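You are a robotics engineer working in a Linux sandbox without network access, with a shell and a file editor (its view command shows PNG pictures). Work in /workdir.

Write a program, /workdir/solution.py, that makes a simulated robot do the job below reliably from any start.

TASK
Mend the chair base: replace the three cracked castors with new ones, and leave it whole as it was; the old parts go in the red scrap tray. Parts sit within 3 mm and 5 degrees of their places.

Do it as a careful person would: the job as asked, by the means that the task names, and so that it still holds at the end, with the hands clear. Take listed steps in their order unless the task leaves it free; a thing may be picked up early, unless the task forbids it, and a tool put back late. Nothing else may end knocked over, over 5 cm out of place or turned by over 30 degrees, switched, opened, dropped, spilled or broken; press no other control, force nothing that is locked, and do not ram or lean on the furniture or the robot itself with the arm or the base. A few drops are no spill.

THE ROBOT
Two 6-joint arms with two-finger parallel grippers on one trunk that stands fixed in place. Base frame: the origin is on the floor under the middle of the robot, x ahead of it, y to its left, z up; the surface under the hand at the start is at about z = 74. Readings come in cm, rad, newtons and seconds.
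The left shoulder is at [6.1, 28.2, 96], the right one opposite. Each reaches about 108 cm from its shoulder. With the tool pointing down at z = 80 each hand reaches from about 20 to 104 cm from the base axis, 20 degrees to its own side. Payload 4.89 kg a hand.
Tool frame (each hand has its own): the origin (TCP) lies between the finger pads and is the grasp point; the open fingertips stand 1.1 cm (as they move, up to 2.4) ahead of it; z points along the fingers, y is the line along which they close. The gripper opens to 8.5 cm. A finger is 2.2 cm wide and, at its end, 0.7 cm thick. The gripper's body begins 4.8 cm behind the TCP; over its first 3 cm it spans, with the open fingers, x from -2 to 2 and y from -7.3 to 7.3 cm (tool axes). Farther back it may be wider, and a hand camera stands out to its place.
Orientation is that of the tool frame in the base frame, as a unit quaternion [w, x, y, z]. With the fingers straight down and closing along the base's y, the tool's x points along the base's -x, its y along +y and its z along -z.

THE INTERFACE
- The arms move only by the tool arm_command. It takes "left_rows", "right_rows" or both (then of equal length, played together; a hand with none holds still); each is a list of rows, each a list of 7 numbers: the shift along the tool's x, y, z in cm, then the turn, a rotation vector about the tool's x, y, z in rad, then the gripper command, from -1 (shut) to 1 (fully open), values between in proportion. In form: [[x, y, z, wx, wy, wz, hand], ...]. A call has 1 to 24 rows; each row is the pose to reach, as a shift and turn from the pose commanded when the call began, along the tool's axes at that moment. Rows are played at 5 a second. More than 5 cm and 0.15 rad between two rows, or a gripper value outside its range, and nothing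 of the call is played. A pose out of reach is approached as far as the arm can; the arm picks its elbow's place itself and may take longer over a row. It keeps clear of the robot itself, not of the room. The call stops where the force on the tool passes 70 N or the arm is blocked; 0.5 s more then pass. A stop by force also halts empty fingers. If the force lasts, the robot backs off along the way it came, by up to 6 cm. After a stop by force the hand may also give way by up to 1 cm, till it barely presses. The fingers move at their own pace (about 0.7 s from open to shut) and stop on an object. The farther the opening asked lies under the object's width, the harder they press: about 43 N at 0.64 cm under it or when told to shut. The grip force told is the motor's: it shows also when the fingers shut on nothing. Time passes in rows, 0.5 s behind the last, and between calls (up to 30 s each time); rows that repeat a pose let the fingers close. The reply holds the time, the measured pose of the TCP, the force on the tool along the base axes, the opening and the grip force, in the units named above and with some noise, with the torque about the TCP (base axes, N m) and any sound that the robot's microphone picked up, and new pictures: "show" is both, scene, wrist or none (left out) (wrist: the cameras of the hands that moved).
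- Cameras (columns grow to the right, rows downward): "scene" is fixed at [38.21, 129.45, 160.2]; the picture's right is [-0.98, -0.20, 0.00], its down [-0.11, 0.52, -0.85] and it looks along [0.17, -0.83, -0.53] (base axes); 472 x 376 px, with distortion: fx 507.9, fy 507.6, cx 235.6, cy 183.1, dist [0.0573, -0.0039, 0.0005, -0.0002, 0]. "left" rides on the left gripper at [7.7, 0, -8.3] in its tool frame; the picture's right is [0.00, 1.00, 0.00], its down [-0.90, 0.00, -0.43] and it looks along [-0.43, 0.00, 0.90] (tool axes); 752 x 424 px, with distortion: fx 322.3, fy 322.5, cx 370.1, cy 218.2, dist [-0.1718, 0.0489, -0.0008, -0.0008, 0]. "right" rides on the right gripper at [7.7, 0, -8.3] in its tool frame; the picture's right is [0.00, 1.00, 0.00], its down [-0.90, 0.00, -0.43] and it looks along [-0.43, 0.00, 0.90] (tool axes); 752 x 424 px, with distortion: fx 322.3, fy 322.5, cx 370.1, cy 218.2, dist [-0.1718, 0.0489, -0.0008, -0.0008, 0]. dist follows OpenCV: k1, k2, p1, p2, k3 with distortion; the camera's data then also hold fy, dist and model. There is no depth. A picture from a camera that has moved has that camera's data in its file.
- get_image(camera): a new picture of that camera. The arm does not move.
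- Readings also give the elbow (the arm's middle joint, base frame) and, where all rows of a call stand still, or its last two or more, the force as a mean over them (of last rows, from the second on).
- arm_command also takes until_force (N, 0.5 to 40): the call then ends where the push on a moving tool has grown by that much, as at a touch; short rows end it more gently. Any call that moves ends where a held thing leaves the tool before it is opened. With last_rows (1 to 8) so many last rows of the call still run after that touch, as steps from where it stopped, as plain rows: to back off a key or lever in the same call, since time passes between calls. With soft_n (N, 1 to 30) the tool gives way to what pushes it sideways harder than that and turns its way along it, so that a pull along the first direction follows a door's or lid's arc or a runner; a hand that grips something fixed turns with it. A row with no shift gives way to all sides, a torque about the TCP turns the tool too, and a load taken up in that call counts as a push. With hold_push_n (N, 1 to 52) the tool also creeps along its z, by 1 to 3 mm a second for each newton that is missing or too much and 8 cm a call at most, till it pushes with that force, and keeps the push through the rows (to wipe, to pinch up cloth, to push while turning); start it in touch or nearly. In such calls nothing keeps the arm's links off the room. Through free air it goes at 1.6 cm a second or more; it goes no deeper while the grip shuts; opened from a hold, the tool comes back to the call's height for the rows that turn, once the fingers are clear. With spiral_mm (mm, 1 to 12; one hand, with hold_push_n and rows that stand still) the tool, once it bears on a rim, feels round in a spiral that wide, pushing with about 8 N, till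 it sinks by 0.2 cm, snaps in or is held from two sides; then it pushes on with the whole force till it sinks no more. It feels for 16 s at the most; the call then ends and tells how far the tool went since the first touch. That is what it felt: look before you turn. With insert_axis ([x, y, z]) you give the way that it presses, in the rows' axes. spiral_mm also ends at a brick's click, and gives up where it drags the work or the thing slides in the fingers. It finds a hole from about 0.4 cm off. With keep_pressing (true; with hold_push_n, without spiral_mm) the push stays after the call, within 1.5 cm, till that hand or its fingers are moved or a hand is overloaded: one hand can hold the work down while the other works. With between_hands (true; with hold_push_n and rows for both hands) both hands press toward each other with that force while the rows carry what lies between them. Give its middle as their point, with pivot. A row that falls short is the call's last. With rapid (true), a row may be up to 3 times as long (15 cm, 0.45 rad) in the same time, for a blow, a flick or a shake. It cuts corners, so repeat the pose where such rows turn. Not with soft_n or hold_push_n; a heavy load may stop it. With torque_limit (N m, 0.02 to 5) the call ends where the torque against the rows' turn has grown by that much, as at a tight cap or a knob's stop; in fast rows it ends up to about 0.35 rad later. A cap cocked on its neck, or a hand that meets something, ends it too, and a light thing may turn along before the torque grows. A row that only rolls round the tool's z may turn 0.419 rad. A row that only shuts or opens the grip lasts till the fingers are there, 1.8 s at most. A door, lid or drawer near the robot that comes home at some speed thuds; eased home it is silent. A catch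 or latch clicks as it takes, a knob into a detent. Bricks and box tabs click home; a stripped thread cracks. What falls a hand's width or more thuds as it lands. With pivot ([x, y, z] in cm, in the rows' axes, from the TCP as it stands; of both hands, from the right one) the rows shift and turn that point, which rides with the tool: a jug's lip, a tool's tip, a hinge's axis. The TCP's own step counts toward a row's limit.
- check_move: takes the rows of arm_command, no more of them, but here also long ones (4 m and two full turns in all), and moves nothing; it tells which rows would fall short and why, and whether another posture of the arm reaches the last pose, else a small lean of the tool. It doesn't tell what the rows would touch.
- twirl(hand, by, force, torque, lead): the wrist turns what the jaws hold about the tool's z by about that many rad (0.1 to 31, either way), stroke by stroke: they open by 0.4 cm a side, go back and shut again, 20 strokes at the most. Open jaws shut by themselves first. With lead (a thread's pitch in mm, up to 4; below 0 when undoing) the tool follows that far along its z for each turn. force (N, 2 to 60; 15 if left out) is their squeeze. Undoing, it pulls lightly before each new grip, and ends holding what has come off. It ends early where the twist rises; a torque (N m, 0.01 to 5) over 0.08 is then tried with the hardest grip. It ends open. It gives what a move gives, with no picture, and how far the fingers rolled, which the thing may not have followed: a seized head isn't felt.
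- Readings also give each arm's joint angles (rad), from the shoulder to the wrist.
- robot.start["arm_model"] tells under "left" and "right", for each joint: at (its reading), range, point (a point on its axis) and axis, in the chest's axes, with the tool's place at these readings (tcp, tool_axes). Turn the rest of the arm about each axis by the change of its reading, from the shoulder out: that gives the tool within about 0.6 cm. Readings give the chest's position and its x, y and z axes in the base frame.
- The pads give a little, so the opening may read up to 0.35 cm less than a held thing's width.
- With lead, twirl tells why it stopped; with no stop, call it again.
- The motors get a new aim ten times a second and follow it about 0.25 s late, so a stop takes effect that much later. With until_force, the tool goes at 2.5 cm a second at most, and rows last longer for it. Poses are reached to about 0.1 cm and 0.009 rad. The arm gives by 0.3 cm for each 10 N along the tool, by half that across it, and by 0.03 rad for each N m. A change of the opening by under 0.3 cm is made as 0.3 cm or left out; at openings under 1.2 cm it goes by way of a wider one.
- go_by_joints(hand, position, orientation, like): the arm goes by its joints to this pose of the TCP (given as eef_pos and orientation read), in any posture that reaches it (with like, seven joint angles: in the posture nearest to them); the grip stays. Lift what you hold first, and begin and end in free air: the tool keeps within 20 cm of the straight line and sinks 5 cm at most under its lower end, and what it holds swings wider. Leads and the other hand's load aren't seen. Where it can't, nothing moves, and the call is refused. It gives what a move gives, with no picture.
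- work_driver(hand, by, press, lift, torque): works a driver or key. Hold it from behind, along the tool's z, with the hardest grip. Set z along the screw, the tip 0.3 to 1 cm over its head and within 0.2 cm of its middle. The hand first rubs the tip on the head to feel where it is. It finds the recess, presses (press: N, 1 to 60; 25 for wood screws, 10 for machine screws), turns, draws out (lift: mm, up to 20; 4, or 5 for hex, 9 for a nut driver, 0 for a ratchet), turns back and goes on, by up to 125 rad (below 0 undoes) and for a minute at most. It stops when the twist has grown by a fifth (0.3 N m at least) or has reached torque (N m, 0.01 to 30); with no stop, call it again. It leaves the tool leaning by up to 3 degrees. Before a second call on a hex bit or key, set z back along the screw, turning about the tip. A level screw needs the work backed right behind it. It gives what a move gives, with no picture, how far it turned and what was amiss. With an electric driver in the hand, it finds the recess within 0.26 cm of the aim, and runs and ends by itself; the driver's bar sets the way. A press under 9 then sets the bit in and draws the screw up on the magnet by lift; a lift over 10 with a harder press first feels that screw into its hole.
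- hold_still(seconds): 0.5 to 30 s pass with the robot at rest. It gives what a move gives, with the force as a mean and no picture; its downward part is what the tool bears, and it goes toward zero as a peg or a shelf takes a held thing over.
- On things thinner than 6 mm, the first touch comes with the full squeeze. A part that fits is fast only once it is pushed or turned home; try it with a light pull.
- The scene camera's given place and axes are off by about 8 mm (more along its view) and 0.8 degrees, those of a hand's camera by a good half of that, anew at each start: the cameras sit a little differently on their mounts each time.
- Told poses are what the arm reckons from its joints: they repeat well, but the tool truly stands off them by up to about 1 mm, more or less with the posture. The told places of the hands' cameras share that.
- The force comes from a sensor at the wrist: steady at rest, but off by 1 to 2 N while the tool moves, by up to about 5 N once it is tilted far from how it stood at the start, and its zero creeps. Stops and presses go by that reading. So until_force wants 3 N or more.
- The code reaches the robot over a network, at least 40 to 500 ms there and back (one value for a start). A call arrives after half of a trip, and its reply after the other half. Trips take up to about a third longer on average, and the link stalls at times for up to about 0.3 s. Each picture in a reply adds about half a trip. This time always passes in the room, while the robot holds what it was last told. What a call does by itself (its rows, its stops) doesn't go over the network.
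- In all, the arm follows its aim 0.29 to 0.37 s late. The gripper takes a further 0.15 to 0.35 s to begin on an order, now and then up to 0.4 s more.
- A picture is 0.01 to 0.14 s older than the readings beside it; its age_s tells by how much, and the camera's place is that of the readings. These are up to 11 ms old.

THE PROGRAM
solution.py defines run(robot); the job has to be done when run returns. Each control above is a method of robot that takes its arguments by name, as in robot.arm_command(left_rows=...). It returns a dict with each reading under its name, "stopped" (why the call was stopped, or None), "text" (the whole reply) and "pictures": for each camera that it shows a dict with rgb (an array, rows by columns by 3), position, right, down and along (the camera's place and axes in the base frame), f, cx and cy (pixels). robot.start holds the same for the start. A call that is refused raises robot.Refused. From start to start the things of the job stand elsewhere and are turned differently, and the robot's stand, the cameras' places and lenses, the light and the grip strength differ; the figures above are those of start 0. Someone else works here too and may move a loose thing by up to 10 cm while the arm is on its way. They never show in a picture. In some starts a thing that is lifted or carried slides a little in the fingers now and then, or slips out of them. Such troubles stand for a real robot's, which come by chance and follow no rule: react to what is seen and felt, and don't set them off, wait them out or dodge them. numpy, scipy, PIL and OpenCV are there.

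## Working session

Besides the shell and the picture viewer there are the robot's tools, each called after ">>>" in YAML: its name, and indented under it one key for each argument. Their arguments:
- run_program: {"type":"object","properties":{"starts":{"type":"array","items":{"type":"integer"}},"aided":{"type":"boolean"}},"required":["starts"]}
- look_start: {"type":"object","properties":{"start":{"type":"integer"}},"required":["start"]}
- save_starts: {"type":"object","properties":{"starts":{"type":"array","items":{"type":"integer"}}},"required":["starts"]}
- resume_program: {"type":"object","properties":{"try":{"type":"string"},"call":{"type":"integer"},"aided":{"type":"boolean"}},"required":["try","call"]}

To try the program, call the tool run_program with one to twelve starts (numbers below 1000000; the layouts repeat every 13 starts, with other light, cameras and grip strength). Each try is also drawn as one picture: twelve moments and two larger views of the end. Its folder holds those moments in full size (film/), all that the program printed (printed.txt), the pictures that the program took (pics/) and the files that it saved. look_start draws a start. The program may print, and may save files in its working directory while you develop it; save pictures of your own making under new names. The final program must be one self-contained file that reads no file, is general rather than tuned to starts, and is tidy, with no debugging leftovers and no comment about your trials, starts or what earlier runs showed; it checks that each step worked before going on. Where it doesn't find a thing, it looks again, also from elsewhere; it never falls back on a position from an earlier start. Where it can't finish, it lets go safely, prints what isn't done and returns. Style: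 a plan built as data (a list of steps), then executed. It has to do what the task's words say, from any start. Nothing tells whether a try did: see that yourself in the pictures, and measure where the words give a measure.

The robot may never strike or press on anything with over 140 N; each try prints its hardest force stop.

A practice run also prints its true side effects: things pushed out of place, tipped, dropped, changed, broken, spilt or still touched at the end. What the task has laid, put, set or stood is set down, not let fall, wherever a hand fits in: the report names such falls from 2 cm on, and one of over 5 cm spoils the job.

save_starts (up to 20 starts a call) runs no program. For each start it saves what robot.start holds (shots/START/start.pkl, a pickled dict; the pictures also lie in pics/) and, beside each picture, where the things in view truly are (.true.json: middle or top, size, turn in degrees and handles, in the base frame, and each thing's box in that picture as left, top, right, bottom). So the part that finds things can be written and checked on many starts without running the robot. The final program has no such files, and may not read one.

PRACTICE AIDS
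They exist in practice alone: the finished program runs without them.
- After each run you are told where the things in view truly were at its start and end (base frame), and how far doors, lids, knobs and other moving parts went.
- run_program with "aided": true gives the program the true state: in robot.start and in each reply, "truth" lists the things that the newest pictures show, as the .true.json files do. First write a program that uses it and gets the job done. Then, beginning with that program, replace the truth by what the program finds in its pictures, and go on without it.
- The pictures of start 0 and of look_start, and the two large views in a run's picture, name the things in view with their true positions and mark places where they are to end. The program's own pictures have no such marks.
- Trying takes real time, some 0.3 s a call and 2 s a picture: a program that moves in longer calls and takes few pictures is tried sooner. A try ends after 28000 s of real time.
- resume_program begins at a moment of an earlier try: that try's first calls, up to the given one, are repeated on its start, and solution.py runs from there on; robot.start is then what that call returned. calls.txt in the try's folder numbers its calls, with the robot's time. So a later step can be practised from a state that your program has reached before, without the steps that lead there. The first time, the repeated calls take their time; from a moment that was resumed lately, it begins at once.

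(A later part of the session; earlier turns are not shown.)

>>> run_program:
  starts: [1,2,3,4,5,6,7,8,9,10,11,12]
  aided: true

```text
start 1: the program ran to its end; ended at 1280 s after 577 calls; force stops 0; side effects: none; picture: runs/009_start1/film.png
truly, at the start (base frame, cm): blue castor middle [53.3, 32.1, 76.3], turned -26.0 degrees; blue castor middle [43.9, 27.7, 78.1], turned 97.0 degrees; blue castor middle [85.1, -13.9, 84.3], turned -90.0 degrees; blue castor middle [85.1, 13.9, 84.3], turned -90.0 degrees; blue castor middle [72.6, 18.4, 76.3], turned -144.0 degrees; cracked castor middle [42.4, 0.0, 84.3], turned -90.0 degrees; cracked castor middle [58.7, -22.4, 84.3], turned -90.0 degrees; cracked castor middle [58.7, 22.4, 84.3], turned -90.0 degrees; scrap tray top [57.8, -32.3, 74.4], turned -56.0 degrees; red scrap tray middle [57.8, -32.3, 76.7], turned -56.0 degrees; castor block middle [42.4, 32.3, 75.4], turned -96.0 degrees
truly, at the end (base frame, cm): blue castor middle [85.1, -13.9, 84.3], turned -90.0 degrees; blue castor middle [85.1, 13.9, 84.3], turned -90.0 degrees; blue castor middle [42.4, 0.0, 84.3], turned -90.0 degrees; cracked castor middle [61.5, -30.8, 76.0], turned 60.0 degrees; cracked castor middle [50.8, -33.9, 76.0], turned -116.0 degrees; cracked castor middle [58.2, -37.1, 76.0], turned -146.0 degrees; scrap tray top [58.3, -32.8, 74.4], turned -55.0 degrees
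done: survey the bench
done: scrap the cracked castor of leg 4
scrap the cracked castor of leg 3: the right arm was held up on its way
scrap the cracked castor of leg 3: the right arm was held up on its way
scrap the cracked castor of leg 3: the right arm was held up on its way
scrap the cracked castor of leg 3: the castor slipped in the fingers
done: scrap the cracked castor of leg 3
done: scrap the cracked castor of leg 2
stand a new castor in leg 4: the castor slipped in the fingers
done: stand a new castor in leg 4
done: press the castor of leg 4 home
done: stand a new castor in leg 3
done: press the castor of leg 3 home
stand a new castor in leg 2: no castor can be got hold of
stand a new castor in leg 2: no castor can be got hold of
stand a new castor in leg 2: the castor no longer lies as it did
stand a new castor in leg 2: the fingers did not close on the wheels
stand a new castor in leg 2: the fingers did not close on the wheels
stand a new castor in leg 2: no castor can be got hold of
stand a new castor in leg 2: no castor can be got hold of
NOT DONE: stand a new castor in leg 2
press the castor of leg 2 home: no castor can be got hold of
press the castor of leg 2 home: no castor can be got hold of
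press the castor of leg 2 home: no castor can be got hold of
press the castor of leg 2 home: no castor can be got hold of
press the castor of leg 2 home: no castor can be got hold of
press the castor of leg 2 home: no castor can be got hold of
press the castor of leg 2 home: no castor can be got hold of
NOT DONE: press the castor of leg 2 home
done: take the hands away

start 2: the program ran to its end; ended at 708 s after 314 calls; force stops 0; side effects: none; picture: runs/009_start2/film.png
truly, at the start (base frame, cm): blue castor middle [42.6, 4.3, 76.3], turned -14.0 degrees; blue castor middle [70.4, 9.5, 76.3], turned 29.0 degrees; blue castor middle [85.1, -18.9, 84.3], turned -90.0 degrees; blue castor middle [85.1, 8.9, 84.3], turned -90.0 degrees; blue castor middle [52.2, 2.7, 76.3], turned 59.0 degrees; cracked castor middle [42.4, -5.0, 84.3], turned -90.0 degrees; cracked castor middle [58.7, -27.4, 84.3], turned -90.0 degrees; cracked castor middle [58.7, 17.4, 84.3], turned -90.0 degrees; scrap tray top [64.0, -36.5, 74.4], turned -145.0 degrees; red scrap tray middle [64.0, -36.5, 76.7], turned -145.0 degrees; castor block middle [45.8, 25.0, 75.4], turned -90.0 degrees; chair base leaflet middle [92.9, 34.0, 87.3], turned -90.0 degrees
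truly, at the end (base frame, cm): blue castor middle [58.7, -27.4, 84.3], turned -90.0 degrees; blue castor middle [85.1, -18.9, 84.3], turned -90.0 degrees; blue castor middle [58.7, 17.4, 84.3], turned -90.0 degrees; cracked castor middle [57.5, -33.6, 76.0], turned -115.0 degrees; cracked castor middle [65.1, -43.9, 76.0], turned -25.0 degrees; cracked castor middle [65.6, -32.5, 76.0], turned -55.0 degrees; scrap tray top [64.0, -36.5, 74.4], turned -145.0 degrees
done: survey the bench
done: scrap the cracked castor of leg 4
done: scrap the cracked castor of leg 3
done: scrap the cracked castor of leg 2
done: stand a new castor in leg 4
done: press the castor of leg 4 home
done: stand a new castor in leg 3
done: press the castor of leg 3 home
done: stand a new castor in leg 2
done: press the castor of leg 2 home
done: take the hands away

start 3: the program ran to its end; ended at 1634 s after 649 calls; force stops 0; side effects: none; picture: runs/009_start3/film.png
truly, at the start (base frame, cm): blue castor middle [59.7, 38.8, 76.3], turned -179.0 degrees; blue castor middle [76.5, 23.5, 76.3], turned 158.0 degrees; blue castor middle [90.1, -23.9, 84.3], turned -90.0 degrees; blue castor middle [90.1, 3.9, 84.3], turned -90.0 degrees; blue castor middle [50.6, -0.4, 76.3], turned 170.0 degrees; cracked castor middle [47.4, -10.0, 84.3], turned -90.0 degrees; cracked castor middle [63.7, -32.4, 84.3], turned -90.0 degrees; cracked castor middle [63.7, 12.4, 84.3], turned -90.0 degrees; scrap tray top [57.0, -48.5, 74.4], turned -90.0 degrees; castor block middle [50.8, 20.0, 75.4], turned -90.0 degrees; red scrap tray middle [57.0, -48.5, 76.7], turned -90.0 degrees; chair base leaflet middle [92.8, 29.2, 87.3], turned -92.0 degrees
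truly, at the end (base frame, cm): blue castor middle [63.7, -32.5, 84.3], turned -91.0 degrees; blue castor middle [47.4, -10.0, 84.3], turned -90.0 degrees; blue castor middle [90.1, -23.9, 84.3], turned -90.0 degrees; blue castor middle [90.1, 3.9, 84.3], turned -90.0 degrees; blue castor middle [50.6, -0.4, 76.3], turned 170.0 degrees; cracked castor middle [57.9, -19.6, 76.7], turned 24.0 degrees; cracked castor middle [50.4, -45.2, 76.0], turned -149.0 degrees; cracked castor middle [63.7, 12.4, 84.3], turned -90.0 degrees; scrap tray top [57.0, -48.5, 74.4], turned -90.0 degrees
done: survey the bench
done: scrap the cracked castor of leg 4
scrap the cracked castor of leg 3: the castor slipped in the fingers
scrap the cracked castor of leg 3: no castor can be got hold of
scrap the cracked castor of leg 3: no castor can be got hold of
scrap the cracked castor of leg 3: no castor can be got hold of
scrap the cracked castor of leg 3: no castor can be got hold of
scrap the cracked castor of leg 3: no castor can be got hold of
scrap the cracked castor of leg 3: no castor can be got hold of
NOT DONE: scrap the cracked castor of leg 3
scrap the cracked castor of leg 2: the right arm has no clear way
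scrap the cracked castor of leg 2: the right arm has no clear way
scrap the cracked castor of leg 2: the right arm has no clear way
scrap the cracked castor of leg 2: the right arm has no clear way
scrap the cracked castor of leg 2: the right arm has no clear way
scrap the cracked castor of leg 2: no castor can be got hold of
scrap the cracked castor of leg 2: no castor can be got hold of
NOT DONE: scrap the cracked castor of leg 2
done: stand a new castor in leg 4
done: press the castor of leg 4 home
done: stand a new castor in leg 3
done: press the castor of leg 3 home
stand a new castor in leg 2: the cracked castor is still in the socket
stand a new castor in leg 2: the cracked castor is still in the socket
stand a new castor in leg 2: the cracked castor is still in the socket
stand a new castor in leg 2: the cracked castor is still in the socket
stand a new castor in leg 2: the cracked castor is still in the socket
stand a new castor in leg 2: the cracked castor is still in the socket
stand a new castor in leg 2: the cracked castor is still in the socket
NOT DONE: stand a new castor in leg 2
press the castor of leg 2 home: the cracked castor is still in the socket
press the castor of leg 2 home: the cracked castor is still in the socket
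press the castor of leg 2 home: the cracked castor is still in the socket
press the castor of leg 2 home: the cracked castor is still in the socket
press the castor of leg 2 home: the cracked castor is still in the socket
press the castor of leg 2 home: the cracked castor is still in the socket
press the castor of leg 2 home: the cracked castor is still in the socket
NOT DONE: press the castor of leg 2 home
done: take the hands away

start 4: the program ran to its end; ended at 529 s after 243 calls; force stops 0; side effects: none; picture: runs/009_start4/film.png
truly, at the start (base frame, cm): blue castor middle [66.8, 44.5, 76.3], turned -34.0 degrees; blue castor middle [60.8, 26.0, 76.3], turned 31.0 degrees; blue castor middle [80.1, -3.9, 84.3], turned -90.0 degrees; blue castor middle [80.1, 23.9, 84.3], turned -90.0 degrees; blue castor middle [52.0, 45.8, 76.3], turned 35.0 degrees; cracked castor middle [37.4, 10.0, 84.3], turned -90.0 degrees; cracked castor middle [53.7, -12.4, 84.3], turned -90.0 degrees; cracked castor middle [53.7, 32.4, 84.3], turned -90.0 degrees; scrap tray top [47.0, -28.5, 74.4], turned -90.0 degrees; castor block middle [40.8, 40.0, 75.4], turned -90.0 degrees; red scrap tray middle [47.0, -28.5, 76.7], turned -90.0 degrees
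truly, at the end (base frame, cm): blue castor middle [53.7, -12.4, 84.3], turned -90.0 degrees; blue castor middle [60.8, 26.0, 76.3], turned 31.0 degrees; blue castor middle [80.1, -3.9, 84.3], turned -90.0 degrees; blue castor middle [80.1, 23.9, 84.3], turned -90.0 degrees; blue castor middle [52.0, 45.8, 76.3], turned 35.0 degrees; cracked castor middle [53.8, -31.7, 76.0], turned 30.0 degrees; cracked castor middle [40.4, -25.3, 76.0], turned -150.0 degrees; cracked castor middle [49.5, -25.1, 76.0], turned 0.0 degrees; scrap tray top [47.0, -28.5, 74.4], turned -90.0 degrees; figure four tile middle [35.8, -96.5, 77.0], turned -90.0 degrees
done: survey the bench
done: scrap the cracked castor of leg 4
done: scrap the cracked castor of leg 3
done: scrap the cracked castor of leg 2
done: stand a new castor in leg 4
done: press the castor of leg 4 home
stand a new castor in leg 3: the right arm was held up on its way
stand a new castor in leg 3: the right arm was held up on its way
stand a new castor in leg 3: the right arm was held up on its way
stand a new castor in leg 3: the right arm was held up on its way
stand a new castor in leg 3: the right arm was held up on its way
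stand a new castor in leg 3: the right arm was held up on its way
stand a new castor in leg 3: the right arm was held up on its way
NOT DONE: stand a new castor in leg 3
press the castor of leg 3 home: the right arm was held up on its way
press the castor of leg 3 home: the right arm was held up on its way
press the castor of leg 3 home: the right arm was held up on its way
press the castor of leg 3 home: the right arm was held up on its way
press the castor of leg 3 home: the right arm was held up on its way
press the castor of leg 3 home: the right arm was held up on its way
press the castor of leg 3 home: the right arm was held up on its way
NOT DONE: press the castor of leg 3 home
stand a new castor in leg 2: the right arm was held up on its way
stand a new castor in leg 2: the right arm was held up on its way
stand a new castor in leg 2: the right arm was held up on its way
stand a new castor in leg 2: the right arm was held up on its way
stand a new castor in leg 2: the right arm was held up on its way
stand a new castor in leg 2: the right arm was held up on its way
stand a new castor in leg 2: the right arm was held up on its way
NOT DONE: stand a new castor in leg 2
press the castor of leg 2 home: the right arm was held up on its way
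press the castor of leg 2 home: the right arm was held up on its way
press the castor of leg 2 home: the right arm was held up on its way
press the castor of leg 2 home: the right arm was held up on its way
press the castor of leg 2 home: the right arm was held up on its way
press the castor of leg 2 home: the right arm was held up on its way
press the castor of leg 2 home: the right arm was held up on its way
NOT DONE: press the castor of leg 2 home
done: take the hands away

start 5: the program ran to its end; ended at 584 s after 298 calls; force stops 0; side effects: none; picture: runs/009_start5/film.png
truly, at the start (base frame, cm): blue castor middle [58.7, 41.0, 76.3], turned -33.0 degrees; blue castor middle [45.2, 58.4, 76.3], turned -23.0 degrees; blue castor middle [85.1, -3.9, 84.3], turned -90.0 degrees; blue castor middle [85.1, 23.9, 84.3], turned -90.0 degrees; blue castor middle [57.1, 51.7, 76.3], turned -11.0 degrees; cracked castor middle [42.4, 10.0, 84.3], turned -90.0 degrees; cracked castor middle [58.7, -12.4, 84.3], turned -90.0 degrees; cracked castor middle [58.7, 32.4, 84.3], turned -90.0 degrees; scrap tray top [52.0, -28.5, 74.4], turned -90.0 degrees; castor block middle [45.8, 40.0, 75.4], turned -90.0 degrees; red scrap tray middle [52.0, -28.5, 76.7], turned -90.0 degrees; chair base leaflet middle [92.0, 49.0, 87.3], turned -91.0 degrees
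truly, at the end (base frame, cm): blue castor middle [58.7, -12.5, 84.3], turned -91.0 degrees; blue castor middle [58.7, 32.4, 84.3], turned -91.0 degrees; blue castor middle [85.1, -3.9, 84.3], turned -90.0 degrees; blue castor middle [85.1, 23.9, 84.3], turned -90.0 degrees; blue castor middle [42.4, 10.0, 84.3], turned -90.0 degrees; cracked castor middle [58.9, -31.9, 76.0], turned 30.0 degrees; cracked castor middle [45.3, -31.8, 76.0], turned -30.0 degrees; cracked castor middle [54.5, -25.1, 76.0], turned 0.0 degrees; scrap tray top [52.0, -28.5, 74.4], turned -90.0 degrees
done: survey the bench
done: scrap the cracked castor of leg 4
done: scrap the cracked castor of leg 3
done: scrap the cracked castor of leg 2
done: stand a new castor in leg 4
done: press the castor of leg 4 home
stand a new castor in leg 3: the castor slipped in the fingers
done: stand a new castor in leg 3
done: press the castor of leg 3 home
done: stand a new castor in leg 2
done: press the castor of leg 2 home
done: take the hands away

start 6: the program ran to its end; ended at 344 s after 192 calls; force stops 0; side effects: none; picture: runs/009_start6/film.png
truly, at the start (base frame, cm): blue castor middle [66.6, 23.5, 76.3], turned -18.0 degrees; blue castor middle [40.2, 18.6, 76.3], turned -14.0 degrees; blue castor middle [85.1, -3.9, 84.3], turned -90.0 degrees; blue castor middle [85.1, 23.9, 84.3], turned -90.0 degrees; blue castor middle [39.9, 32.2, 76.3], turned -89.0 degrees; cracked castor middle [42.4, 10.0, 84.3], turned -90.0 degrees; cracked castor middle [58.7, -12.4, 84.3], turned -90.0 degrees; cracked castor middle [58.7, 32.4, 84.3], turned -90.0 degrees; scrap tray top [52.0, -28.5, 74.4], turned -90.0 degrees; red scrap tray middle [52.0, -28.5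, 76.7], turned -90.0 degrees; castor block middle [45.8, 40.0, 75.4], turned -90.0 degrees
truly, at the end (base frame, cm): blue castor middle [66.6, 23.5, 76.3], turned -18.0 degrees; blue castor middle [40.2, 18.6, 76.3], turned -14.0 degrees; blue castor middle [85.1, -3.9, 84.3], turned -90.0 degrees; blue castor middle [85.1, 23.9, 84.3], turned -90.0 degrees; blue castor middle [39.9, 32.2, 76.3], turned -89.0 degrees; cracked castor middle [59.1, -25.2, 76.0], turned 150.0 degrees; cracked castor middle [54.8, -32.0, 76.0], turned -180.0 degrees
e: the right arm was held up on its way
press the castor of leg 4 home: the right arm was held up on its way
press the castor of leg 4 home: the right arm was held up on its way
press the castor of leg 4 home: the right arm was held up on its way
press the castor of leg 4 home: the right arm was held up on its way
press the castor of leg 4 home: the right arm was held up on its way
NOT DONE: press the castor of leg 4 home
stand a new castor in leg 3: the right arm was held up on its way
stand a new castor in leg 3: the right arm was held up on its way
stand a new castor in leg 3: the right arm was held up on its way
stand a new castor in leg 3: the right arm was held up on its way
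stand a new castor in leg 3: the right arm was held up on its way
stand a new castor in leg 3: the right arm was held up on its way
stand a new castor in leg 3: the right arm was held up on its way
NOT DONE: stand a new castor in leg 3
press the castor of leg 3 home: the right arm was held up on its way
press the castor of leg 3 home: the right arm was held up on its way
press the castor of leg 3 home: the right arm was held up on its way
press the castor of leg 3 home: the right arm was held up on its way
press the castor of leg 3 home: the right arm was held up on its way
press the castor of leg 3 home: the right arm was held up on its way
press the castor of leg 3 home: the right arm was held up on its way
NOT DONE: press the castor of leg 3 home
stand a new castor in leg 2: the right arm was held up on its way
stand a new castor in leg 2: the right arm was held up on its way
stand a new castor in leg 2: the right arm was held up on its way
stand a new castor in leg 2: the right arm was held up on its way
stand a new castor in leg 2: the right arm was held up on its way
stand a new castor in leg 2: the right arm was held up on its way
stand a new castor in leg 2: the right arm was held up on its way
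NOT DONE: stand a new castor in leg 2
press the castor of leg 2 home: the right arm was held up on its way
press the castor of leg 2 home: the right arm was held up on its way
press the castor of leg 2 home: the right arm was held up on its way
press the castor of leg 2 home: the right arm was held up on its way
press the castor of leg 2 home: the right arm was held up on its way
press the castor of leg 2 home: the right arm was held up on its way
press the castor of leg 2 home: the right arm was held up on its way
NOT DONE: press the castor of leg 2 home
done: take the hands away

start 7: the program ran to its end; ended at 2064 s after 810 calls; force stops 0; side effects: none; picture: runs/009_start7/film.png
truly, at the start (base frame, cm): blue castor middle [51.9, 50.4, 76.3], turned -13.0 degrees; blue castor middle [58.8, 5.2, 76.3], turned 54.0 degrees; blue castor middle [95.1, -13.9, 84.3], turned -90.0 degrees; blue castor middle [95.1, 13.9, 84.3], turned -90.0 degrees; blue castor middle [76.2, 14.6, 76.3], turned -176.0 degrees; cracked castor middle [52.4, 0.0, 84.3], turned -90.0 degrees; cracked castor middle [68.7, -22.4, 84.3], turned -90.0 degrees; cracked castor middle [68.7, 22.4, 84.3], turned -90.0 degrees; scrap tray top [62.0, -38.5, 74.4], turned -90.0 degrees; red scrap tray middle [62.0, -38.5, 76.7], turned -90.0 degrees; castor block middle [58.8, 23.9, 75.4], turned -100.0 degrees
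truly, at the end (base frame, cm): blue castor middle [68.7, -22.4, 84.3], turned -89.0 degrees; blue castor middle [58.8, 5.2, 76.3], turned 54.0 degrees; blue castor middle [95.1, -13.9, 84.3], turned -90.0 degrees; blue castor middle [95.1, 13.9, 84.3], turned -90.0 degrees; blue castor middle [76.2, 14.6, 76.3], turned -176.0 degrees; cracked castor middle [52.4, 0.0, 84.3], turned -90.0 degrees; cracked castor middle [77.6, -21.8, 75.6], turned -158.0 degrees; cracked castor middle [68.7, 22.4, 84.3], turned -90.0 degrees; scrap tray top [62.0, -38.6, 74.4], turned -90.0 degrees
tor of leg 2: the right arm was held up on its way
scrap the cracked castor of leg 2: the castor can't be brought to its place as it is held
NOT DONE: scrap the cracked castor of leg 2
done: stand a new castor in leg 4
press the castor of leg 4 home: the cracked castor is still in the socket
done: press the castor of leg 4 home
stand a new castor in leg 3: the cracked castor is still in the socket
stand a new castor in leg 3: the cracked castor is still in the socket
stand a new castor in leg 3: the cracked castor is still in the socket
stand a new castor in leg 3: the cracked castor is still in the socket
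stand a new castor in leg 3: the cracked castor is still in the socket
stand a new castor in leg 3: the cracked castor is still in the socket
stand a new castor in leg 3: the cracked castor is still in the socket
NOT DONE: stand a new castor in leg 3
press the castor of leg 3 home: the cracked castor is still in the socket
press the castor of leg 3 home: the cracked castor is still in the socket
press the castor of leg 3 home: the cracked castor is still in the socket
press the castor of leg 3 home: the cracked castor is still in the socket
press the castor of leg 3 home: the cracked castor is still in the socket
press the castor of leg 3 home: the right arm has no clear way
press the castor of leg 3 home: the right arm has no clear way
NOT DONE: press the castor of leg 3 home
stand a new castor in leg 2: the right arm has no clear way
stand a new castor in leg 2: the right arm has no clear way
stand a new castor in leg 2: the cracked castor is still in the socket
stand a new castor in leg 2: the cracked castor is still in the socket
stand a new castor in leg 2: the cracked castor is still in the socket
stand a new castor in leg 2: the cracked castor is still in the socket
stand a new castor in leg 2: the cracked castor is still in the socket
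NOT DONE: stand a new castor in leg 2
press the castor of leg 2 home: the cracked castor is still in the socket
press the castor of leg 2 home: the cracked castor is still in the socket
press the castor of leg 2 home: the cracked castor is still in the socket
press the castor of leg 2 home: the cracked castor is still in the socket
press the castor of leg 2 home: the cracked castor is still in the socket
press the castor of leg 2 home: the cracked castor is still in the socket
press the castor of leg 2 home: the cracked castor is still in the socket
NOT DONE: press the castor of leg 2 home
done: take the hands away

start 8: the program ran to its end; ended at 532 s after 291 calls; force stops 0; side effects: none; picture: runs/009_start8/film.png
truly, at the start (base frame, cm): blue castor middle [75.5, 17.3, 76.3], turned 168.0 degrees; blue castor middle [74.2, 32.4, 76.3], turned -68.0 degrees; blue castor middle [90.1, -13.9, 84.3], turned -90.0 degrees; blue castor middle [90.1, 13.9, 84.3], turned -90.0 degrees; blue castor middle [47.9, 9.1, 76.3], turned -123.0 degrees; cracked castor middle [47.4, 0.0, 84.3], turned -90.0 degrees; cracked castor middle [63.7, -22.4, 84.3], turned -90.0 degrees; cracked castor middle [63.7, 22.4, 84.3], turned -90.0 degrees; scrap tray top [72.9, -30.6, 74.4], turned -34.0 degrees; red scrap tray middle [72.9, -30.6, 76.7], turned -34.0 degrees; castor block middle [50.8, 30.0, 75.4], turned -90.0 degrees
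truly, at the end (base frame, cm): blue castor middle [63.7, 22.4, 84.3], turned -90.0 degrees; blue castor middle [63.7, -22.5, 84.3], turned -90.0 degrees; blue castor middle [90.1, -13.9, 84.3], turned -90.0 degrees; blue castor middle [90.1, 13.9, 84.3], turned -90.0 degrees; blue castor middle [47.4, 0.0, 84.3], turned -89.0 degrees; cracked castor middle [74.1, -23.2, 76.0], turned -155.0 degrees; cracked castor middle [66.6, -34.2, 76.0], turned -94.0 degrees; cracked castor middle [77.3, -30.6, 76.0], turned -125.0 degrees; scrap tray top [72.9, -30.6, 74.4], turned -34.0 degrees
done: survey the bench
done: scrap the cracked castor of leg 4
done: scrap the cracked castor of leg 3
done: scrap the cracked castor of leg 2
done: stand a new castor in leg 4
done: press the castor of leg 4 home
done: stand a new castor in leg 3
done: press the castor of leg 3 home
done: stand a new castor in leg 2
done: press the castor of leg 2 home
done: take the hands away

start 9: the program ran to its end; ended at 1275 s after 580 calls; force stops 0; side effects: none; picture: runs/009_start9/film.png
truly, at the start (base frame, cm): blue castor middle [44.7, 45.1, 76.3], turned 153.0 degrees; blue castor middle [51.8, 30.1, 76.3], turned 42.0 degrees; blue castor middle [80.1, -18.9, 84.3], turned -90.0 degrees; blue castor middle [80.1, 8.9, 84.3], turned -90.0 degrees; blue castor middle [43.5, 5.9, 76.3], turned -180.0 degrees; cracked castor middle [37.4, -5.0, 84.3], turned -90.0 degrees; cracked castor middle [53.7, -27.4, 84.3], turned -90.0 degrees; cracked castor middle [53.7, 17.4, 84.3], turned -90.0 degrees; scrap tray top [47.0, -43.5, 74.4], turned -90.0 degrees; castor block middle [40.8, 25.0, 75.4], turned -90.0 degrees; chair base leaflet middle [80.0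, 34.8, 87.3], turned -91.0 degrees; red scrap tray middle [47.0, -43.5, 76.7], turned -90.0 degrees
truly, at the end (base frame, cm): blue castor middle [53.7, 17.5, 84.3], turned -89.0 degrees; blue castor middle [80.1, -18.9, 84.3], turned -90.0 degrees; blue castor middle [80.1, 8.9, 84.3], turned -90.0 degrees; blue castor middle [43.5, 5.9, 76.3], turned -180.0 degrees; cracked castor middle [53.9, -46.8, 76.0], turned 31.0 degrees; cracked castor middle [40.3, -40.1, 76.0], turned -149.0 degrees; cracked castor middle [53.7, -27.7, 84.4], turned -101.0 degrees; scrap tray top [47.0, -43.5, 74.4], turned -90.0 degrees
done: survey the bench
done: scrap the cracked castor of leg 4
done: scrap the cracked castor of leg 3
scrap the cracked castor of leg 2: the left arm was held up on its way
scrap the cracked castor of leg 2: the left arm was held up on its way
scrap the cracked castor of leg 2: the left arm was held up on its way
scrap the cracked castor of leg 2: the left arm was held up on its way
scrap the cracked castor of leg 2: the left arm was held up on its way
scrap the cracked castor of leg 2: the left arm was held up on its way
scrap the cracked castor of leg 2: the left arm was held up on its way
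NOT DONE: scrap the cracked castor of leg 2
stand a new castor in leg 4: the left arm was held up on its way
stand a new castor in leg 4: the stem did not find the hole
done: stand a new castor in leg 4
press the castor of leg 4 home: the cracked castor is still in the socket
press the castor of leg 4 home: the cracked castor is still in the socket
press the castor of leg 4 home: the cracked castor is still in the socket
press the castor of leg 4 home: the cracked castor is still in the socket
press the castor of leg 4 home: the cracked castor is still in the socket
press the castor of leg 4 home: the cracked castor is still in the socket
press the castor of leg 4 home: the cracked castor is still in the socket
NOT DONE: press the castor of leg 4 home
stand a new castor in leg 3: the castor no longer lies as it did
done: stand a new castor in leg 3
done: press the castor of leg 3 home
done: stand a new castor in leg 2
done: press the castor of leg 2 home
done: take the hands away

start 10: the program ran to its end; ended at 865 s after 396 calls; force stops 0; side effects: none; picture: runs/009_start10/film.png
truly, at the start (base frame, cm): blue castor middle [86.5, 32.2, 76.3], turned -71.0 degrees; blue castor middle [62.5, 44.2, 76.3], turned 57.0 degrees; blue castor middle [95.1, -8.9, 84.3], turned -90.0 degrees; blue castor middle [77.1, 21.0, 76.3], turned 22.0 degrees; cracked castor middle [52.4, 5.0, 84.3], turned -90.0 degrees; cracked castor middle [68.7, -17.4, 84.3], turned -90.0 degrees; cracked castor middle [68.7, 27.4, 84.3], turned -90.0 degrees; scrap tray top [62.0, -33.5, 74.4], turned -90.0 degrees; castor block middle [55.4, 36.4, 75.4], turned -93.0 degrees; red scrap tray middle [62.0, -33.5, 76.7], turned -90.0 degrees
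truly, at the end (base frame, cm): blue castor middle [68.7, -17.4, 84.3], turned -89.0 degrees; blue castor middle [68.7, 27.4, 84.3], turned -90.0 degrees; blue castor middle [95.1, -8.9, 84.3], turned -90.0 degrees; blue castor middle [95.1, 18.9, 84.3], turned -90.0 degrees; blue castor middle [52.4, 5.0, 84.3], turned -90.0 degrees; cracked castor middle [68.8, -30.2, 76.0], turned 150.0 degrees; cracked castor middle [55.3, -30.3, 76.0], turned -150.0 degrees; cracked castor middle [66.8, -38.3, 76.0], turned 59.0 degrees; scrap tray top [62.0, -33.5, 74.4], turned -90.0 degrees
done: survey the bench
done: scrap the cracked castor of leg 4
done: scrap the cracked castor of leg 3
scrap the cracked castor of leg 2: the right arm was held up on its way
scrap the cracked castor of leg 2: the right arm was held up on its way
scrap the cracked castor of leg 2: the right arm was held up on its way
scrap the cracked castor of leg 2: the right arm was held up on its way
done: scrap the cracked castor of leg 2
done: stand a new castor in leg 4
done: press the castor of leg 4 home
done: stand a new castor in leg 3
done: press the castor of leg 3 home
done: stand a new castor in leg 2
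done: press the castor of leg 2 home
done: take the hands away

start 11: the program ran to its end; ended at 994 s after 380 calls; force stops 0; side effects: none; picture: runs/009_start11/film.png
truly, at the start (base frame, cm): blue castor middle [47.2, 55.1, 76.3], turned -158.0 degrees; blue castor middle [65.9, 18.1, 76.3], turned -22.0 degrees; blue castor middle [85.1, -8.9, 84.3], turned -90.0 degrees; blue castor middle [85.1, 18.9, 84.3], turned -90.0 degrees; blue castor middle [57.5, 36.7, 76.3], turned -144.0 degrees; cracked castor middle [42.4, 5.0, 84.3], turned -90.0 degrees; cracked castor middle [58.7, -17.4, 84.3], turned -90.0 degrees; cracked castor middle [58.7, 27.4, 84.3], turned -90.0 degrees; chair base leaflet middle [92.9, 44.3, 87.3], turned -91.0 degrees; castor block middle [45.8, 35.0, 75.4], turned -90.0 degrees; red scrap tray middle [64.5, -22.2, 76.7], turned 136.0 degrees
truly, at the end (base frame, cm): blue castor middle [42.4, 5.0, 84.3], turned -91.0 degrees; blue castor middle [65.9, 18.1, 76.3], turned -22.0 degrees; blue castor middle [85.1, -8.9, 84.3], turned -90.0 degrees; blue castor middle [85.1, 18.9, 84.3], turned -90.0 degrees; blue castor middle [58.7, -17.4, 84.3], turned -90.0 degrees; cracked castor middle [66.9, -14.9, 76.0], turned -164.0 degrees; cracked castor middle [57.7, -24.9, 76.0], turned -104.0 degrees; cracked castor middle [69.0, -23.1, 76.0], turned -134.0 degrees; scrap tray top [64.6, -22.4, 74.4], turned 136.0 degrees
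done: survey the bench
done: scrap the cracked castor of leg 4
done: scrap the cracked castor of leg 3
done: scrap the cracked castor of leg 2
done: stand a new castor in leg 4
done: press the castor of leg 4 home
done: stand a new castor in leg 3
done: press the castor of leg 3 home
stand a new castor in leg 2: no castor can be got hold of
stand a new castor in leg 2: no castor can be got hold of
stand a new castor in leg 2: no castor can be got hold of
stand a new castor in leg 2: no castor can be got hold of
stand a new castor in leg 2: the castor no longer lies as it did
stand a new castor in leg 2: no castor can be got hold of
stand a new castor in leg 2: no castor can be got hold of
NOT DONE: stand a new castor in leg 2
press the castor of leg 2 home: no castor can be got hold of
press the castor of leg 2 home: no castor can be got hold of
press the castor of leg 2 home: no castor can be got hold of
press the castor of leg 2 home: the castor no longer lies as it did
press the castor of leg 2 home: no castor can be got hold of
press the castor of leg 2 home: no castor can be got hold of
press the castor of leg 2 home: no castor can be got hold of
NOT DONE: press the castor of leg 2 home
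done: take the hands away

start 12: the program ran to its end; ended at 510 s after 260 calls; force stops 0; side effects: none; picture: runs/009_start12/film.png
truly, at the start (base frame, cm): blue castor middle [58.5, 43.0, 76.3], turned 166.0 degrees; blue castor middle [51.8, 6.4, 76.3], turned 58.0 degrees; blue castor middle [85.1, -13.9, 84.3], turned -90.0 degrees; blue castor middle [85.1, 13.9, 84.3], turned -90.0 degrees; blue castor middle [57.2, 31.3, 76.3], turned 79.0 degrees; cracked castor middle [42.4, 0.0, 84.3], turned -90.0 degrees; cracked castor middle [58.7, -22.4, 84.3], turned -90.0 degrees; cracked castor middle [58.7, 22.4, 84.3], turned -90.0 degrees; scrap tray top [52.0, -38.5, 74.4], turned -90.0 degrees; chair base leaflet middle [92.9, 39.0, 87.3], turned -90.0 degrees; red scrap tray middle [52.0, -38.5, 76.7], turned -90.0 degrees; castor block middle [45.8, 30.0, 75.4], turned -90.0 degrees
truly, at the end (base frame, cm): blue castor middle [58.7, -22.5, 84.3], turned -90.0 degrees; blue castor middle [51.8, 6.4, 76.3], turned 58.0 degrees; blue castor middle [85.1, -13.9, 84.3], turned -90.0 degrees; blue castor middle [85.1, 13.9, 84.3], turned -90.0 degrees; blue castor middle [42.1, -1.1, 84.4], turned -129.0 degrees; cracked castor middle [58.9, -35.2, 76.0], turned 150.0 degrees; cracked castor middle [45.3, -35.2, 76.0], turned -150.0 degrees; cracked castor middle [49.6, -41.9, 76.0], turned -180.0 degrees; scrap tray top [52.0, -38.5, 74.4], turned -90.0 degrees; red scrap tray middle [52.0, -38.5, 76.7], turned -90.0 degrees; castor block middle [45.8, 30.0, 75.4], turned -90.0 degrees
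stor in leg 4
done: press the castor of leg 4 home
stand a new castor in leg 3: the left arm was held up on its way
stand a new castor in leg 3: the left arm was held up on its way
stand a new castor in leg 3: the left arm was held up on its way
stand a new castor in leg 3: the left arm was held up on its way
stand a new castor in leg 3: the left arm was held up on its way
stand a new castor in leg 3: the left arm was held up on its way
stand a new castor in leg 3: the left arm was held up on its way
NOT DONE: stand a new castor in leg 3
press the castor of leg 3 home: the left arm was held up on its way
press the castor of leg 3 home: the left arm was held up on its way
press the castor of leg 3 home: the left arm was held up on its way
press the castor of leg 3 home: the left arm was held up on its way
press the castor of leg 3 home: the left arm was held up on its way
press the castor of leg 3 home: the left arm was held up on its way
press the castor of leg 3 home: the left arm was held up on its way
NOT DONE: press the castor of leg 3 home
stand a new castor in leg 2: the left arm was held up on its way
stand a new castor in leg 2: the left arm was held up on its way
stand a new castor in leg 2: the left arm was held up on its way
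stand a new castor in leg 2: the left arm was held up on its way
stand a new castor in leg 2: the left arm was held up on its way
stand a new castor in leg 2: the left arm was held up on its way
stand a new castor in leg 2: the left arm was held up on its way
NOT DONE: stand a new castor in leg 2
press the castor of leg 2 home: the left arm was held up on its way
press the castor of leg 2 home: the left arm was held up on its way
press the castor of leg 2 home: the left arm was held up on its way
press the castor of leg 2 home: the left arm was held up on its way
press the castor of leg 2 home: the left arm was held up on its way
press the castor of leg 2 home: the left arm was held up on its way
press the castor of leg 2 home: the left arm was held up on its way
NOT DONE: press the castor of leg 2 home
take the hands away: the left arm was held up on its way
take the hands away: the left arm was held up on its way
take the hands away: the left arm was held up on its way
take the hands away: the left arm was held up on its way
take the hands away: the left arm was held up on its way
take the hands away: the left arm was held up on its way
take the hands away: the left arm was held up on its way
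NOT DONE: take the hands away
```

```bash
cd /workdir && for s in 4 6 12 9 10; do echo "--- $s"; grep -n -m1 -B7 -A6 "SETBACK" runs/009_start$s/log.txt | cut -c1-330; done
```

```text
--- 4
195-[c183 p26 452s]    . l 8 [ 53.23 -12.53  92.7 ] F [ 0.2 -1.1 -1. ] w 6.64  
196-[c183 p26 452s] == stand
197-[c183 p26 453s] PICK right new [50.82 44.75 76.34] toolz [-0.26  0.77 -0.59] goal [37.41  8.94 85.79] -30
198-[c184 p26 457s]    . l 24 [ 32.94  53.51 108.14] F [ 0.5 -1.1 -1. ] w 6.64  
199-[c185 p26 458s]    . l 6 [ 28.02  69.93 112.1 ] F [ 0.3 -1.5 -0.5] w 6.64  
200-[c186 p26 462s]    . r 24 [ 36.99 -13.63  97.1 ] F [-0.3 -1.3 -0.4] w 6.61  
201-[c187 p26 466s]    . r 24 [46.18 40.98 82.59] F [ 0.6  0.  -0.2] w 6.61  
202:[c187 p26 466s] SETBACK the right arm was held up on its way < _run_module_as_main _run_code <module> run carry_out stand fetch pick_up take_hold travel go
203-[c187 p26 466s] == recover
204-[c188 p26 467s]    . r 2 [46.17 40.99 82.6 ] F [0.5 0.  0.1] w 6.61  
205-[c189 p26 468s]    . r 8 [46.18 40.99 82.61] F [ 0.6 -0.1  0.2] w 6.61  
206-[c189 p26 468s] SETBACK the right arm was held up on its way < _run_module_as_main _run_code <module> run carry_out recover back_off go
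207-[c189 p26 468s] == recover
208-[c190 p26 469s]    . r 2 [46.18 40.99 82.6 ] F [0.7 0.2 0. ] w 6.61  
--- 6
108-[c104 p24 256s] confirm cracked [ 54.79 -33.31  76.56] True [   0.16    0.27   -0.34    0.58 -174.35  -43.6 ] err [-0.01 -0.55  1.87] tilt 157.1/49
109-[c104 p24 256s] == stand
110-[c104 p24 256s] PICK right new [38.77 18.74 76.35] toolz [-0.37  0.87 -0.33] goal [ 57.44 -14.47  85.8 ] -80
111-[c105 p24 258s]    . r 2 [ 54.95 -36.52  87.  ] F [ 0.4 -0.7 -0.5] w 6.61  
112-[c106 p24 262s]    . r 24 [43.27 -0.86 87.07] F [ 0.1 -0.1 -0.6] w 6.61  
113-[c107 p24 264s]    . r 15 [36.28 21.46 87.04] F [-1.4 -0.2  0.9] w 6.61  
114-[c108 p24 265s]    . r 3 [36.3  21.5  85.78] F [-1.3  0.1  1. ] w 6.61  
115:[c108 p24 265s] SETBACK the right arm was held up on its way < _run_module_as_main _run_code <module> run carry_out stand fetch pick_up take_hold travel go
116-[c108 p24 265s] == recover
117-[c109 p24 266s]    . r 2 [36.31 21.5  85.79] F [-1.2  0.3  1.2] w 6.61  
118-[c110 p24 267s]    . r 8 [35.77 22.06 87.12] F [-1.4  0.   0.8] w 6.61  
119-[c110 p24 267s] SETBACK the right arm was held up on its way < _run_module_as_main _run_code <module> run carry_out recover back_off go
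120-[c110 p24 267s] == recover
121-[c111 p24 268s]    . r 2 [35.77 22.06 87.12] F [-1.4 -0.2  0.9] w 6.61  
--- 12
200-[c188 p28 444s]    . l 4 [42.1  -1.58 86.11] F [-1.2 -0.2  0.4] w 4.93  
201-[c189 p28 446s]    . l 4 [42.08 -1.58 86.04] F [-0.4 -0.2  2.8] w 4.93  
202-[c190 p28 448s]    . l 4 [42.08 -1.59 86.03] F [-0.6 -0.3  5.2] w 4.93  
203-[c190 p28 448s] FEEL short 0.23 off [-0.01  0.12]
204-[c191 p28 450s]    . l 4 [42.08 -1.58 86.04] F [-0.2 -0.6  2. ] w 4.93  
205-[c192 p28 451s]    . l 2 [42.08 -1.58 86.04] F [-0.2 -0.9  1.5] w 6.61  
206-[c193 p28 452s]    . l 7 [39.59 -6.4  87.68] F [-0.3 -0.9  1.3] w 6.61  
207:[c193 p28 452s] SETBACK the left arm was held up on its way < _run_module_as_main _run_code <module> run carry_out stand back_off go
208-[c193 p28 452s] == recover
209-[c194 p28 453s]    . l 2 [39.6  -6.4  87.69] F [-0.1 -0.7  1.3] w 6.61  
210-[c195 p28 454s]    . l 7 [39.6  -6.4  87.69] F [-0.3 -0.8  1.2] w 6.61  
211-[c195 p28 454s] SETBACK the left arm was held up on its way < _run_module_as_main _run_code <module> run carry_out recover back_off go
212-[c195 p28 454s] == recover
213-[c196 p28 455s]    . l 2 [39.6  -6.4  87.69] F [-0.4 -0.7  1.3] w 6.61  
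--- 9
92-[c89 p19 227s]    . l 3 [ 48.36 -38.7   94.06] F [ 0.9 -0.6 -1.7] w 4.68  
93-[c90 p19 229s]    . l 5 [ 48.31 -38.76  85.53] F [ 0.9 -1.7 -1.5] w 4.68  
94-[c91 p20 231s] grasp cracked w 4.68 change [ 0.24 -0.1   0.49 -0.24  0.15  0.04] err [ 0.03  0.01 -0.07] tilt 51.1/54
95-[c92 p20 233s]    . l 1 [ 48.31 -38.77  87.01] F [ 0.6 -1.2 -2.1] w 4.68  
96-[c93 p20 239s]    . l 24 [ 46.47 -42.57  86.99] F [ 0.9 -0.7 -1.6] w 4.68  
97-[c94 p20 246s]    . l 24 [ 44.59 -46.3   87.03] F [ 1.1 -0.2 -2.1] w 4.68  
98-[c95 p20 247s]    . l 1 [ 44.56 -46.45  87.01] F [ 0.9 -0.3 -1.5] w 4.68  
99:[c95 p20 247s] SETBACK the left arm was held up on its way < _run_module_as_main _run_code <module> run carry_out scrap set_down carry travel go
100-[c95 p20 247s] == recover
101-[c96 p20 254s]    . l 24 [ 38.8  -33.05  93.97] F [ 1.3 -0.9 -1.9] w 4.68  
102-[c98 p21 257s]    . l 1 [ 38.79 -33.06  93.99] F [ 0.9 -0.9 -1.5] w 4.68  
103-[c99 p21 263s]    . l 24 [ 55.03 -30.39  94.  ] F [-0.8 -1.8 -1.5] w 4.68  
104-[c100 p21 264s]    . l 2 [ 56.44 -30.28  94.06] F [-0.3 -2.1 -1.3] w 4.68  
105-[c101 p21 266s]    . l 3 [ 58.47 -33.25  89.47] F [-0.3 -1.9 -0.9] w 4.68  
--- 10
95-[c92 p22 238s] grasp cracked w 4.68 change [ 0.23  0.    0.41  0.08 11.73  0.02] err [-0.01  0.19  0.26] tilt 62.7/37
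96-[c93 p22 241s]    . r 4 [ 64.48 -37.39  85.95] F [-0.6  0.7 -0.7] w 4.68  
97-[c94 p23 243s] grasp cracked w 4.68 change [ 0.07  0.07  0.07  0.23  1.06 -0.3 ] err [0.05 0.29 0.18] tilt 51.9/25
98-[c94 p23 243s] confirm tray [ 62.11 -33.59  74.  ] True [ 0.02 -0.09  0.    0.    0.    0.05] 
99-[c95 p23 245s]    . r 2 [ 64.38 -37.51  85.87] F [-0.1  0.6 -0.5] w 4.68  
100-[c96 p23 246s]    . r 2 [ 64.44 -37.48  86.01] F [-0.8  0.6 -0.2] w 4.68  
101-[c97 p23 249s]    . r 7 [ 64.44 -37.44  79.98] F [-0.5  1.   0.7] w 4.68  stopped in row 7 (right hand): the force on the tool changed by as much as was asked; the commanded pose now lies on the row's line, as far along as the tool got
102:[c97 p23 249s] SETBACK the right arm was held up on its way < _run_module_as_main _run_code <module> run carry_out scrap set_down go
103-[c97 p23 249s] == recover
104-[c98 p23 251s]    . r 4 [ 64.48 -37.4   87.03] F [-0.4  0.6 -1.1] w 4.68  
105-[c99 p23 257s]    . r 24 [ 50.5  -38.55  93.66] F [-0.9 -0.3 -1. ] w 4.68  
106-[c100 p23 258s]    . r 1 [ 49.96 -38.61  93.93] F [-0.7 -0.4 -0.7] w 4.68  
107-[c102 p24 264s]    . r 20 [ 61.52 -31.15  97.72] F [-1.1  0.  -0.9] w 4.68  
108-[c104 p25 272s]    . r 24 [ 62.53 -42.62  97.66] F [-1.2  0.  -1.3] w 4.68  
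```

```bash
cd /workdir && ls runs/009_start4 | head -20; sed -n 186,190p runs/009_start4/calls.txt | cut -c1-400; cat dev/xlib.py | head -50
```

```text
calls.txt
film
film.png
held_013.jpg
held_014.jpg
held_016.jpg
held_017.jpg
held_019.jpg
held_020.jpg
held_023.jpg
held_024.jpg
held_025.jpg
held_026.jpg
log.txt
pics
printed.txt
shot_001.pkl
shot_002.pkl
shot_003.pkl
shot_004.pkl
186 438.3 s arm_command
187 444.2 s arm_command
188 445.7 s arm_command
189 446.9 s arm_command
190 448.3 s arm_command
import numpy as np, pickle, os
from scipy.spatial.transform import Rotation as Rot
DOWN=np.array([[-1.,0,0],[0,1,0],[0,0,-1]])
def rot(axis,deg): 
    a=np.array(axis,float); return Rot.from_rotvec(a/np.linalg.norm(a)*np.radians(deg)).as_matrix()
def Rz(d): return rot([0,0,1],d)
def Ry(d): return rot([0,1,0],d)
def Rx(d): return rot([1,0,0],d)
class X:
    def __init__(s,robot):
        s.r=robot; s.last=robot.start; s.g={h:(1 if robot.start[h+'_grip_force']<5 else -1) for h in('left','right')}; s.n=0
    def pose(s,h):
        q=s.last[h+'_orientation']
        return np.array(s.last[h+'_eef_pos'],float),Rot.from_quat([q[1],q[2],q[3],q[0]]).as_matrix()
    def rep(s,h,tag=''):
        l=s.last
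        print(tag,h,'t',l['t'],l[h+'_eef_pos'],l[h+'_orientation'],'F',l[h+'_force'],'T',l[h+'_wrist_torque'],'w',l[h+'_grip_width'],l[h+'_grip_force'],'stop',l['stopped'],[ (k,l[k]) for k in l if k not in s.r.start and k!='truth' and 'mean' not in k and 'allow' not in k])
    def move(s,h,p=None,R=None,g=None,step=4,astep=.13,hold=0,**kw):
        p0,R0=s.pose(h)
        p=p0 if p is None else np.array(p,float); R=R0 if R is None else R
        if g is not None: s.g[h]=g
        while True:
            p0,R0=s.pose(h)
            d=R0.T@(p-p0); w=Rot.from_matrix(R0.T@R).as_rotvec()
            n=max(1,int(np.ceil(max(np.linalg.norm(d)/step,np.linalg.norm(w)/astep))))
            rows=[[*(d*min(i,n)/n),*(w*min(i,n)/n),s.g[h]] for i in range(1,n+1+hold)][:24]
            s.last=s.r.arm_command(**{h+'_rows':[[float(v) for v in r] for r in rows]},**kw)
            if n<=24 or s.last['stopped']: break
        if s.last['stopped']: s.rep(h,'STOP')
        return s.last
    def still(s,h,n=4,g=None,**kw):
        if g is not None: s.g[h]=g
        s.last=s.r.arm_command(**{h+'_rows':[[0,0,0,0,0,0,s.g[h]]]*n},**kw)
        return s.last
    def snap(s,cam,tag):
        r=s.r.get_image(camera=cam)
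        pickle.dump(dict(pic=r['pictures'][cam],cam=cam,read={k:v for k,v in s.last.items() if k not in('pictures','left','right','scene')},truth=r.get('truth'),keys=list(r)),open(f'snap_{s.n:03d}_{tag}.pkl','wb'))
        s.n+=1
        return r
    def look(s,h,target,R,dist,tag):
        along=R@np.array([-.43,0,.903]); cam=np.array(target)-along*dist
        s.move(h,cam-R@np.array([7.7,0,-8.3]),R)
        return s.snap(h,tag)
def truth(r,name='castor'):
    for t in r.get('truth',[]):
        if name in t['name']: print('    ',t['name'],t.get('centre'),t.get('yaw'),t.get('tilt'),t.get('foot_top_z'))
```

```bash
cd /workdir && cat src/*.py > solution.py && cat >> solution.py <<'E'
def run(robot):
    np.set_printoptions(precision=2, suppress=True, linewidth=200)
    print(robot.start['text'][:900])
    for h in ('left','right'):
        print(h, np.degrees(robot.start[h+'_joint angles']), robot.start[h+'_elbow'])
    print(robot.check_move(right_rows=[[0,0,-7,0,0,0,0]])['text'][:500])
    print(robot.check_move(left_rows=[[0,0,-7,0,0,0,0]])['text'][:500])
E
```

```text
(no output)
```

>>> resume_program:
  try: "009_start4"
  call: 189

```text
start 4: the program ran to its end; ended at 448 s after 2 calls; force stops 0; side effects: none; picture: runs/010_start4/film.png
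truly, at the start (base frame, cm): blue castor middle [66.8, 44.5, 76.3], turned -34.0 degrees; blue castor middle [60.8, 26.0, 76.3], turned 31.0 degrees; blue castor middle [80.1, -3.9, 84.3], turned -90.0 degrees; blue castor middle [80.1, 23.9, 84.3], turned -90.0 degrees; blue castor middle [52.0, 45.8, 76.3], turned 35.0 degrees; cracked castor middle [37.4, 10.0, 84.3], turned -90.0 degrees; cracked castor middle [53.7, -12.4, 84.3], turned -90.0 degrees; cracked castor middle [53.7, 32.4, 84.3], turned -90.0 degrees; scrap tray top [47.0, -28.5, 74.4], turned -90.0 degrees; castor block middle [40.8, 40.0, 75.4], turned -90.0 degrees; red scrap tray middle [47.0, -28.5, 76.7], turned -90.0 degrees
truly, at the end (base frame, cm): blue castor middle [53.7, -12.4, 84.3], turned -90.0 degrees; blue castor middle [60.8, 26.0, 76.3], turned 31.0 degrees; blue castor middle [80.1, -3.9, 84.3], turned -90.0 degrees; blue castor middle [80.1, 23.9, 84.3], turned -90.0 degrees; blue castor middle [52.0, 45.8, 76.3], turned 35.0 degrees; cracked castor middle [53.8, -31.7, 76.0], turned 30.0 degrees; cracked castor middle [40.4, -25.3, 76.0], turned -150.0 degrees; cracked castor middle [49.5, -25.1, 76.0], turned 0.0 degrees; castor block middle [40.8, 40.0, 75.4], turned -90.0 degrees; chair base leaflet middle [88.0, 49.6, 87.3], turned -89.0 degrees
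t: 446.9
left_eef_pos: [28.06, 69.97, 112.07]
left_orientation: [-0.002, -0.501, 0.865, 0.001]
left_force: [0.5, -1.4, -0.2]
left_wrist_torque: [0.19, 0.08, 0.0]
left_grip_width: 6.64
left_grip_force: 0.0
left_joint angles: [-1.285, -0.387, 0.0, 1.934, 1.545, 1.574, -0.236]
left_elbow: [2.1, 26.38, 135.31]
right_eef_pos: [46.2, 40.96, 82.6]
right_orientation: [-0.08, 0.922, 0.188, 0.33]
right_force: [0.6, -0.1, 0.2]
right_wrist_torque: [0.0, 0.09, -0.01]
right_grip_width: 6.61
right_grip_force: 0.1
right_joint angles: [1.073, 1.087, 0.0, 1.019, 2.697, 1.958, -2.59]
right_elbow: [23.3, -8.6, 115.7]
right hand out of reach, approached as far as the arm can: row 1 (row 1: the arm would meet the other arm; short by 0.9 cm and 0.0 rad)
right joints allow a turn about the tool's z of: [5.585, -0.349]
chest position: [0.02, -0.02, 96.01]
chest axes: [[1.0, 0.0, 0.0], [0.0, 1.0, 0.0], [0.0, 0.0,
left [-73.63 -22.17   0.   110.81  88.52  90.18 -13.52] [2.1, 26.38, 135.31]
right [  61.48   62.28    0.     58.38  154.53  112.19 -148.4 ] [23.3, -8.6, 115.7]
right hand would fall short: row 1 (row 1: the arm would meet the other arm; short by 7.0 cm and 0.0 rad; no clear posture reaches the last pose from here; it does with the tool turned by [0.192, 0.07, 0.175] rad about the base axes)
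every row is in reach
```

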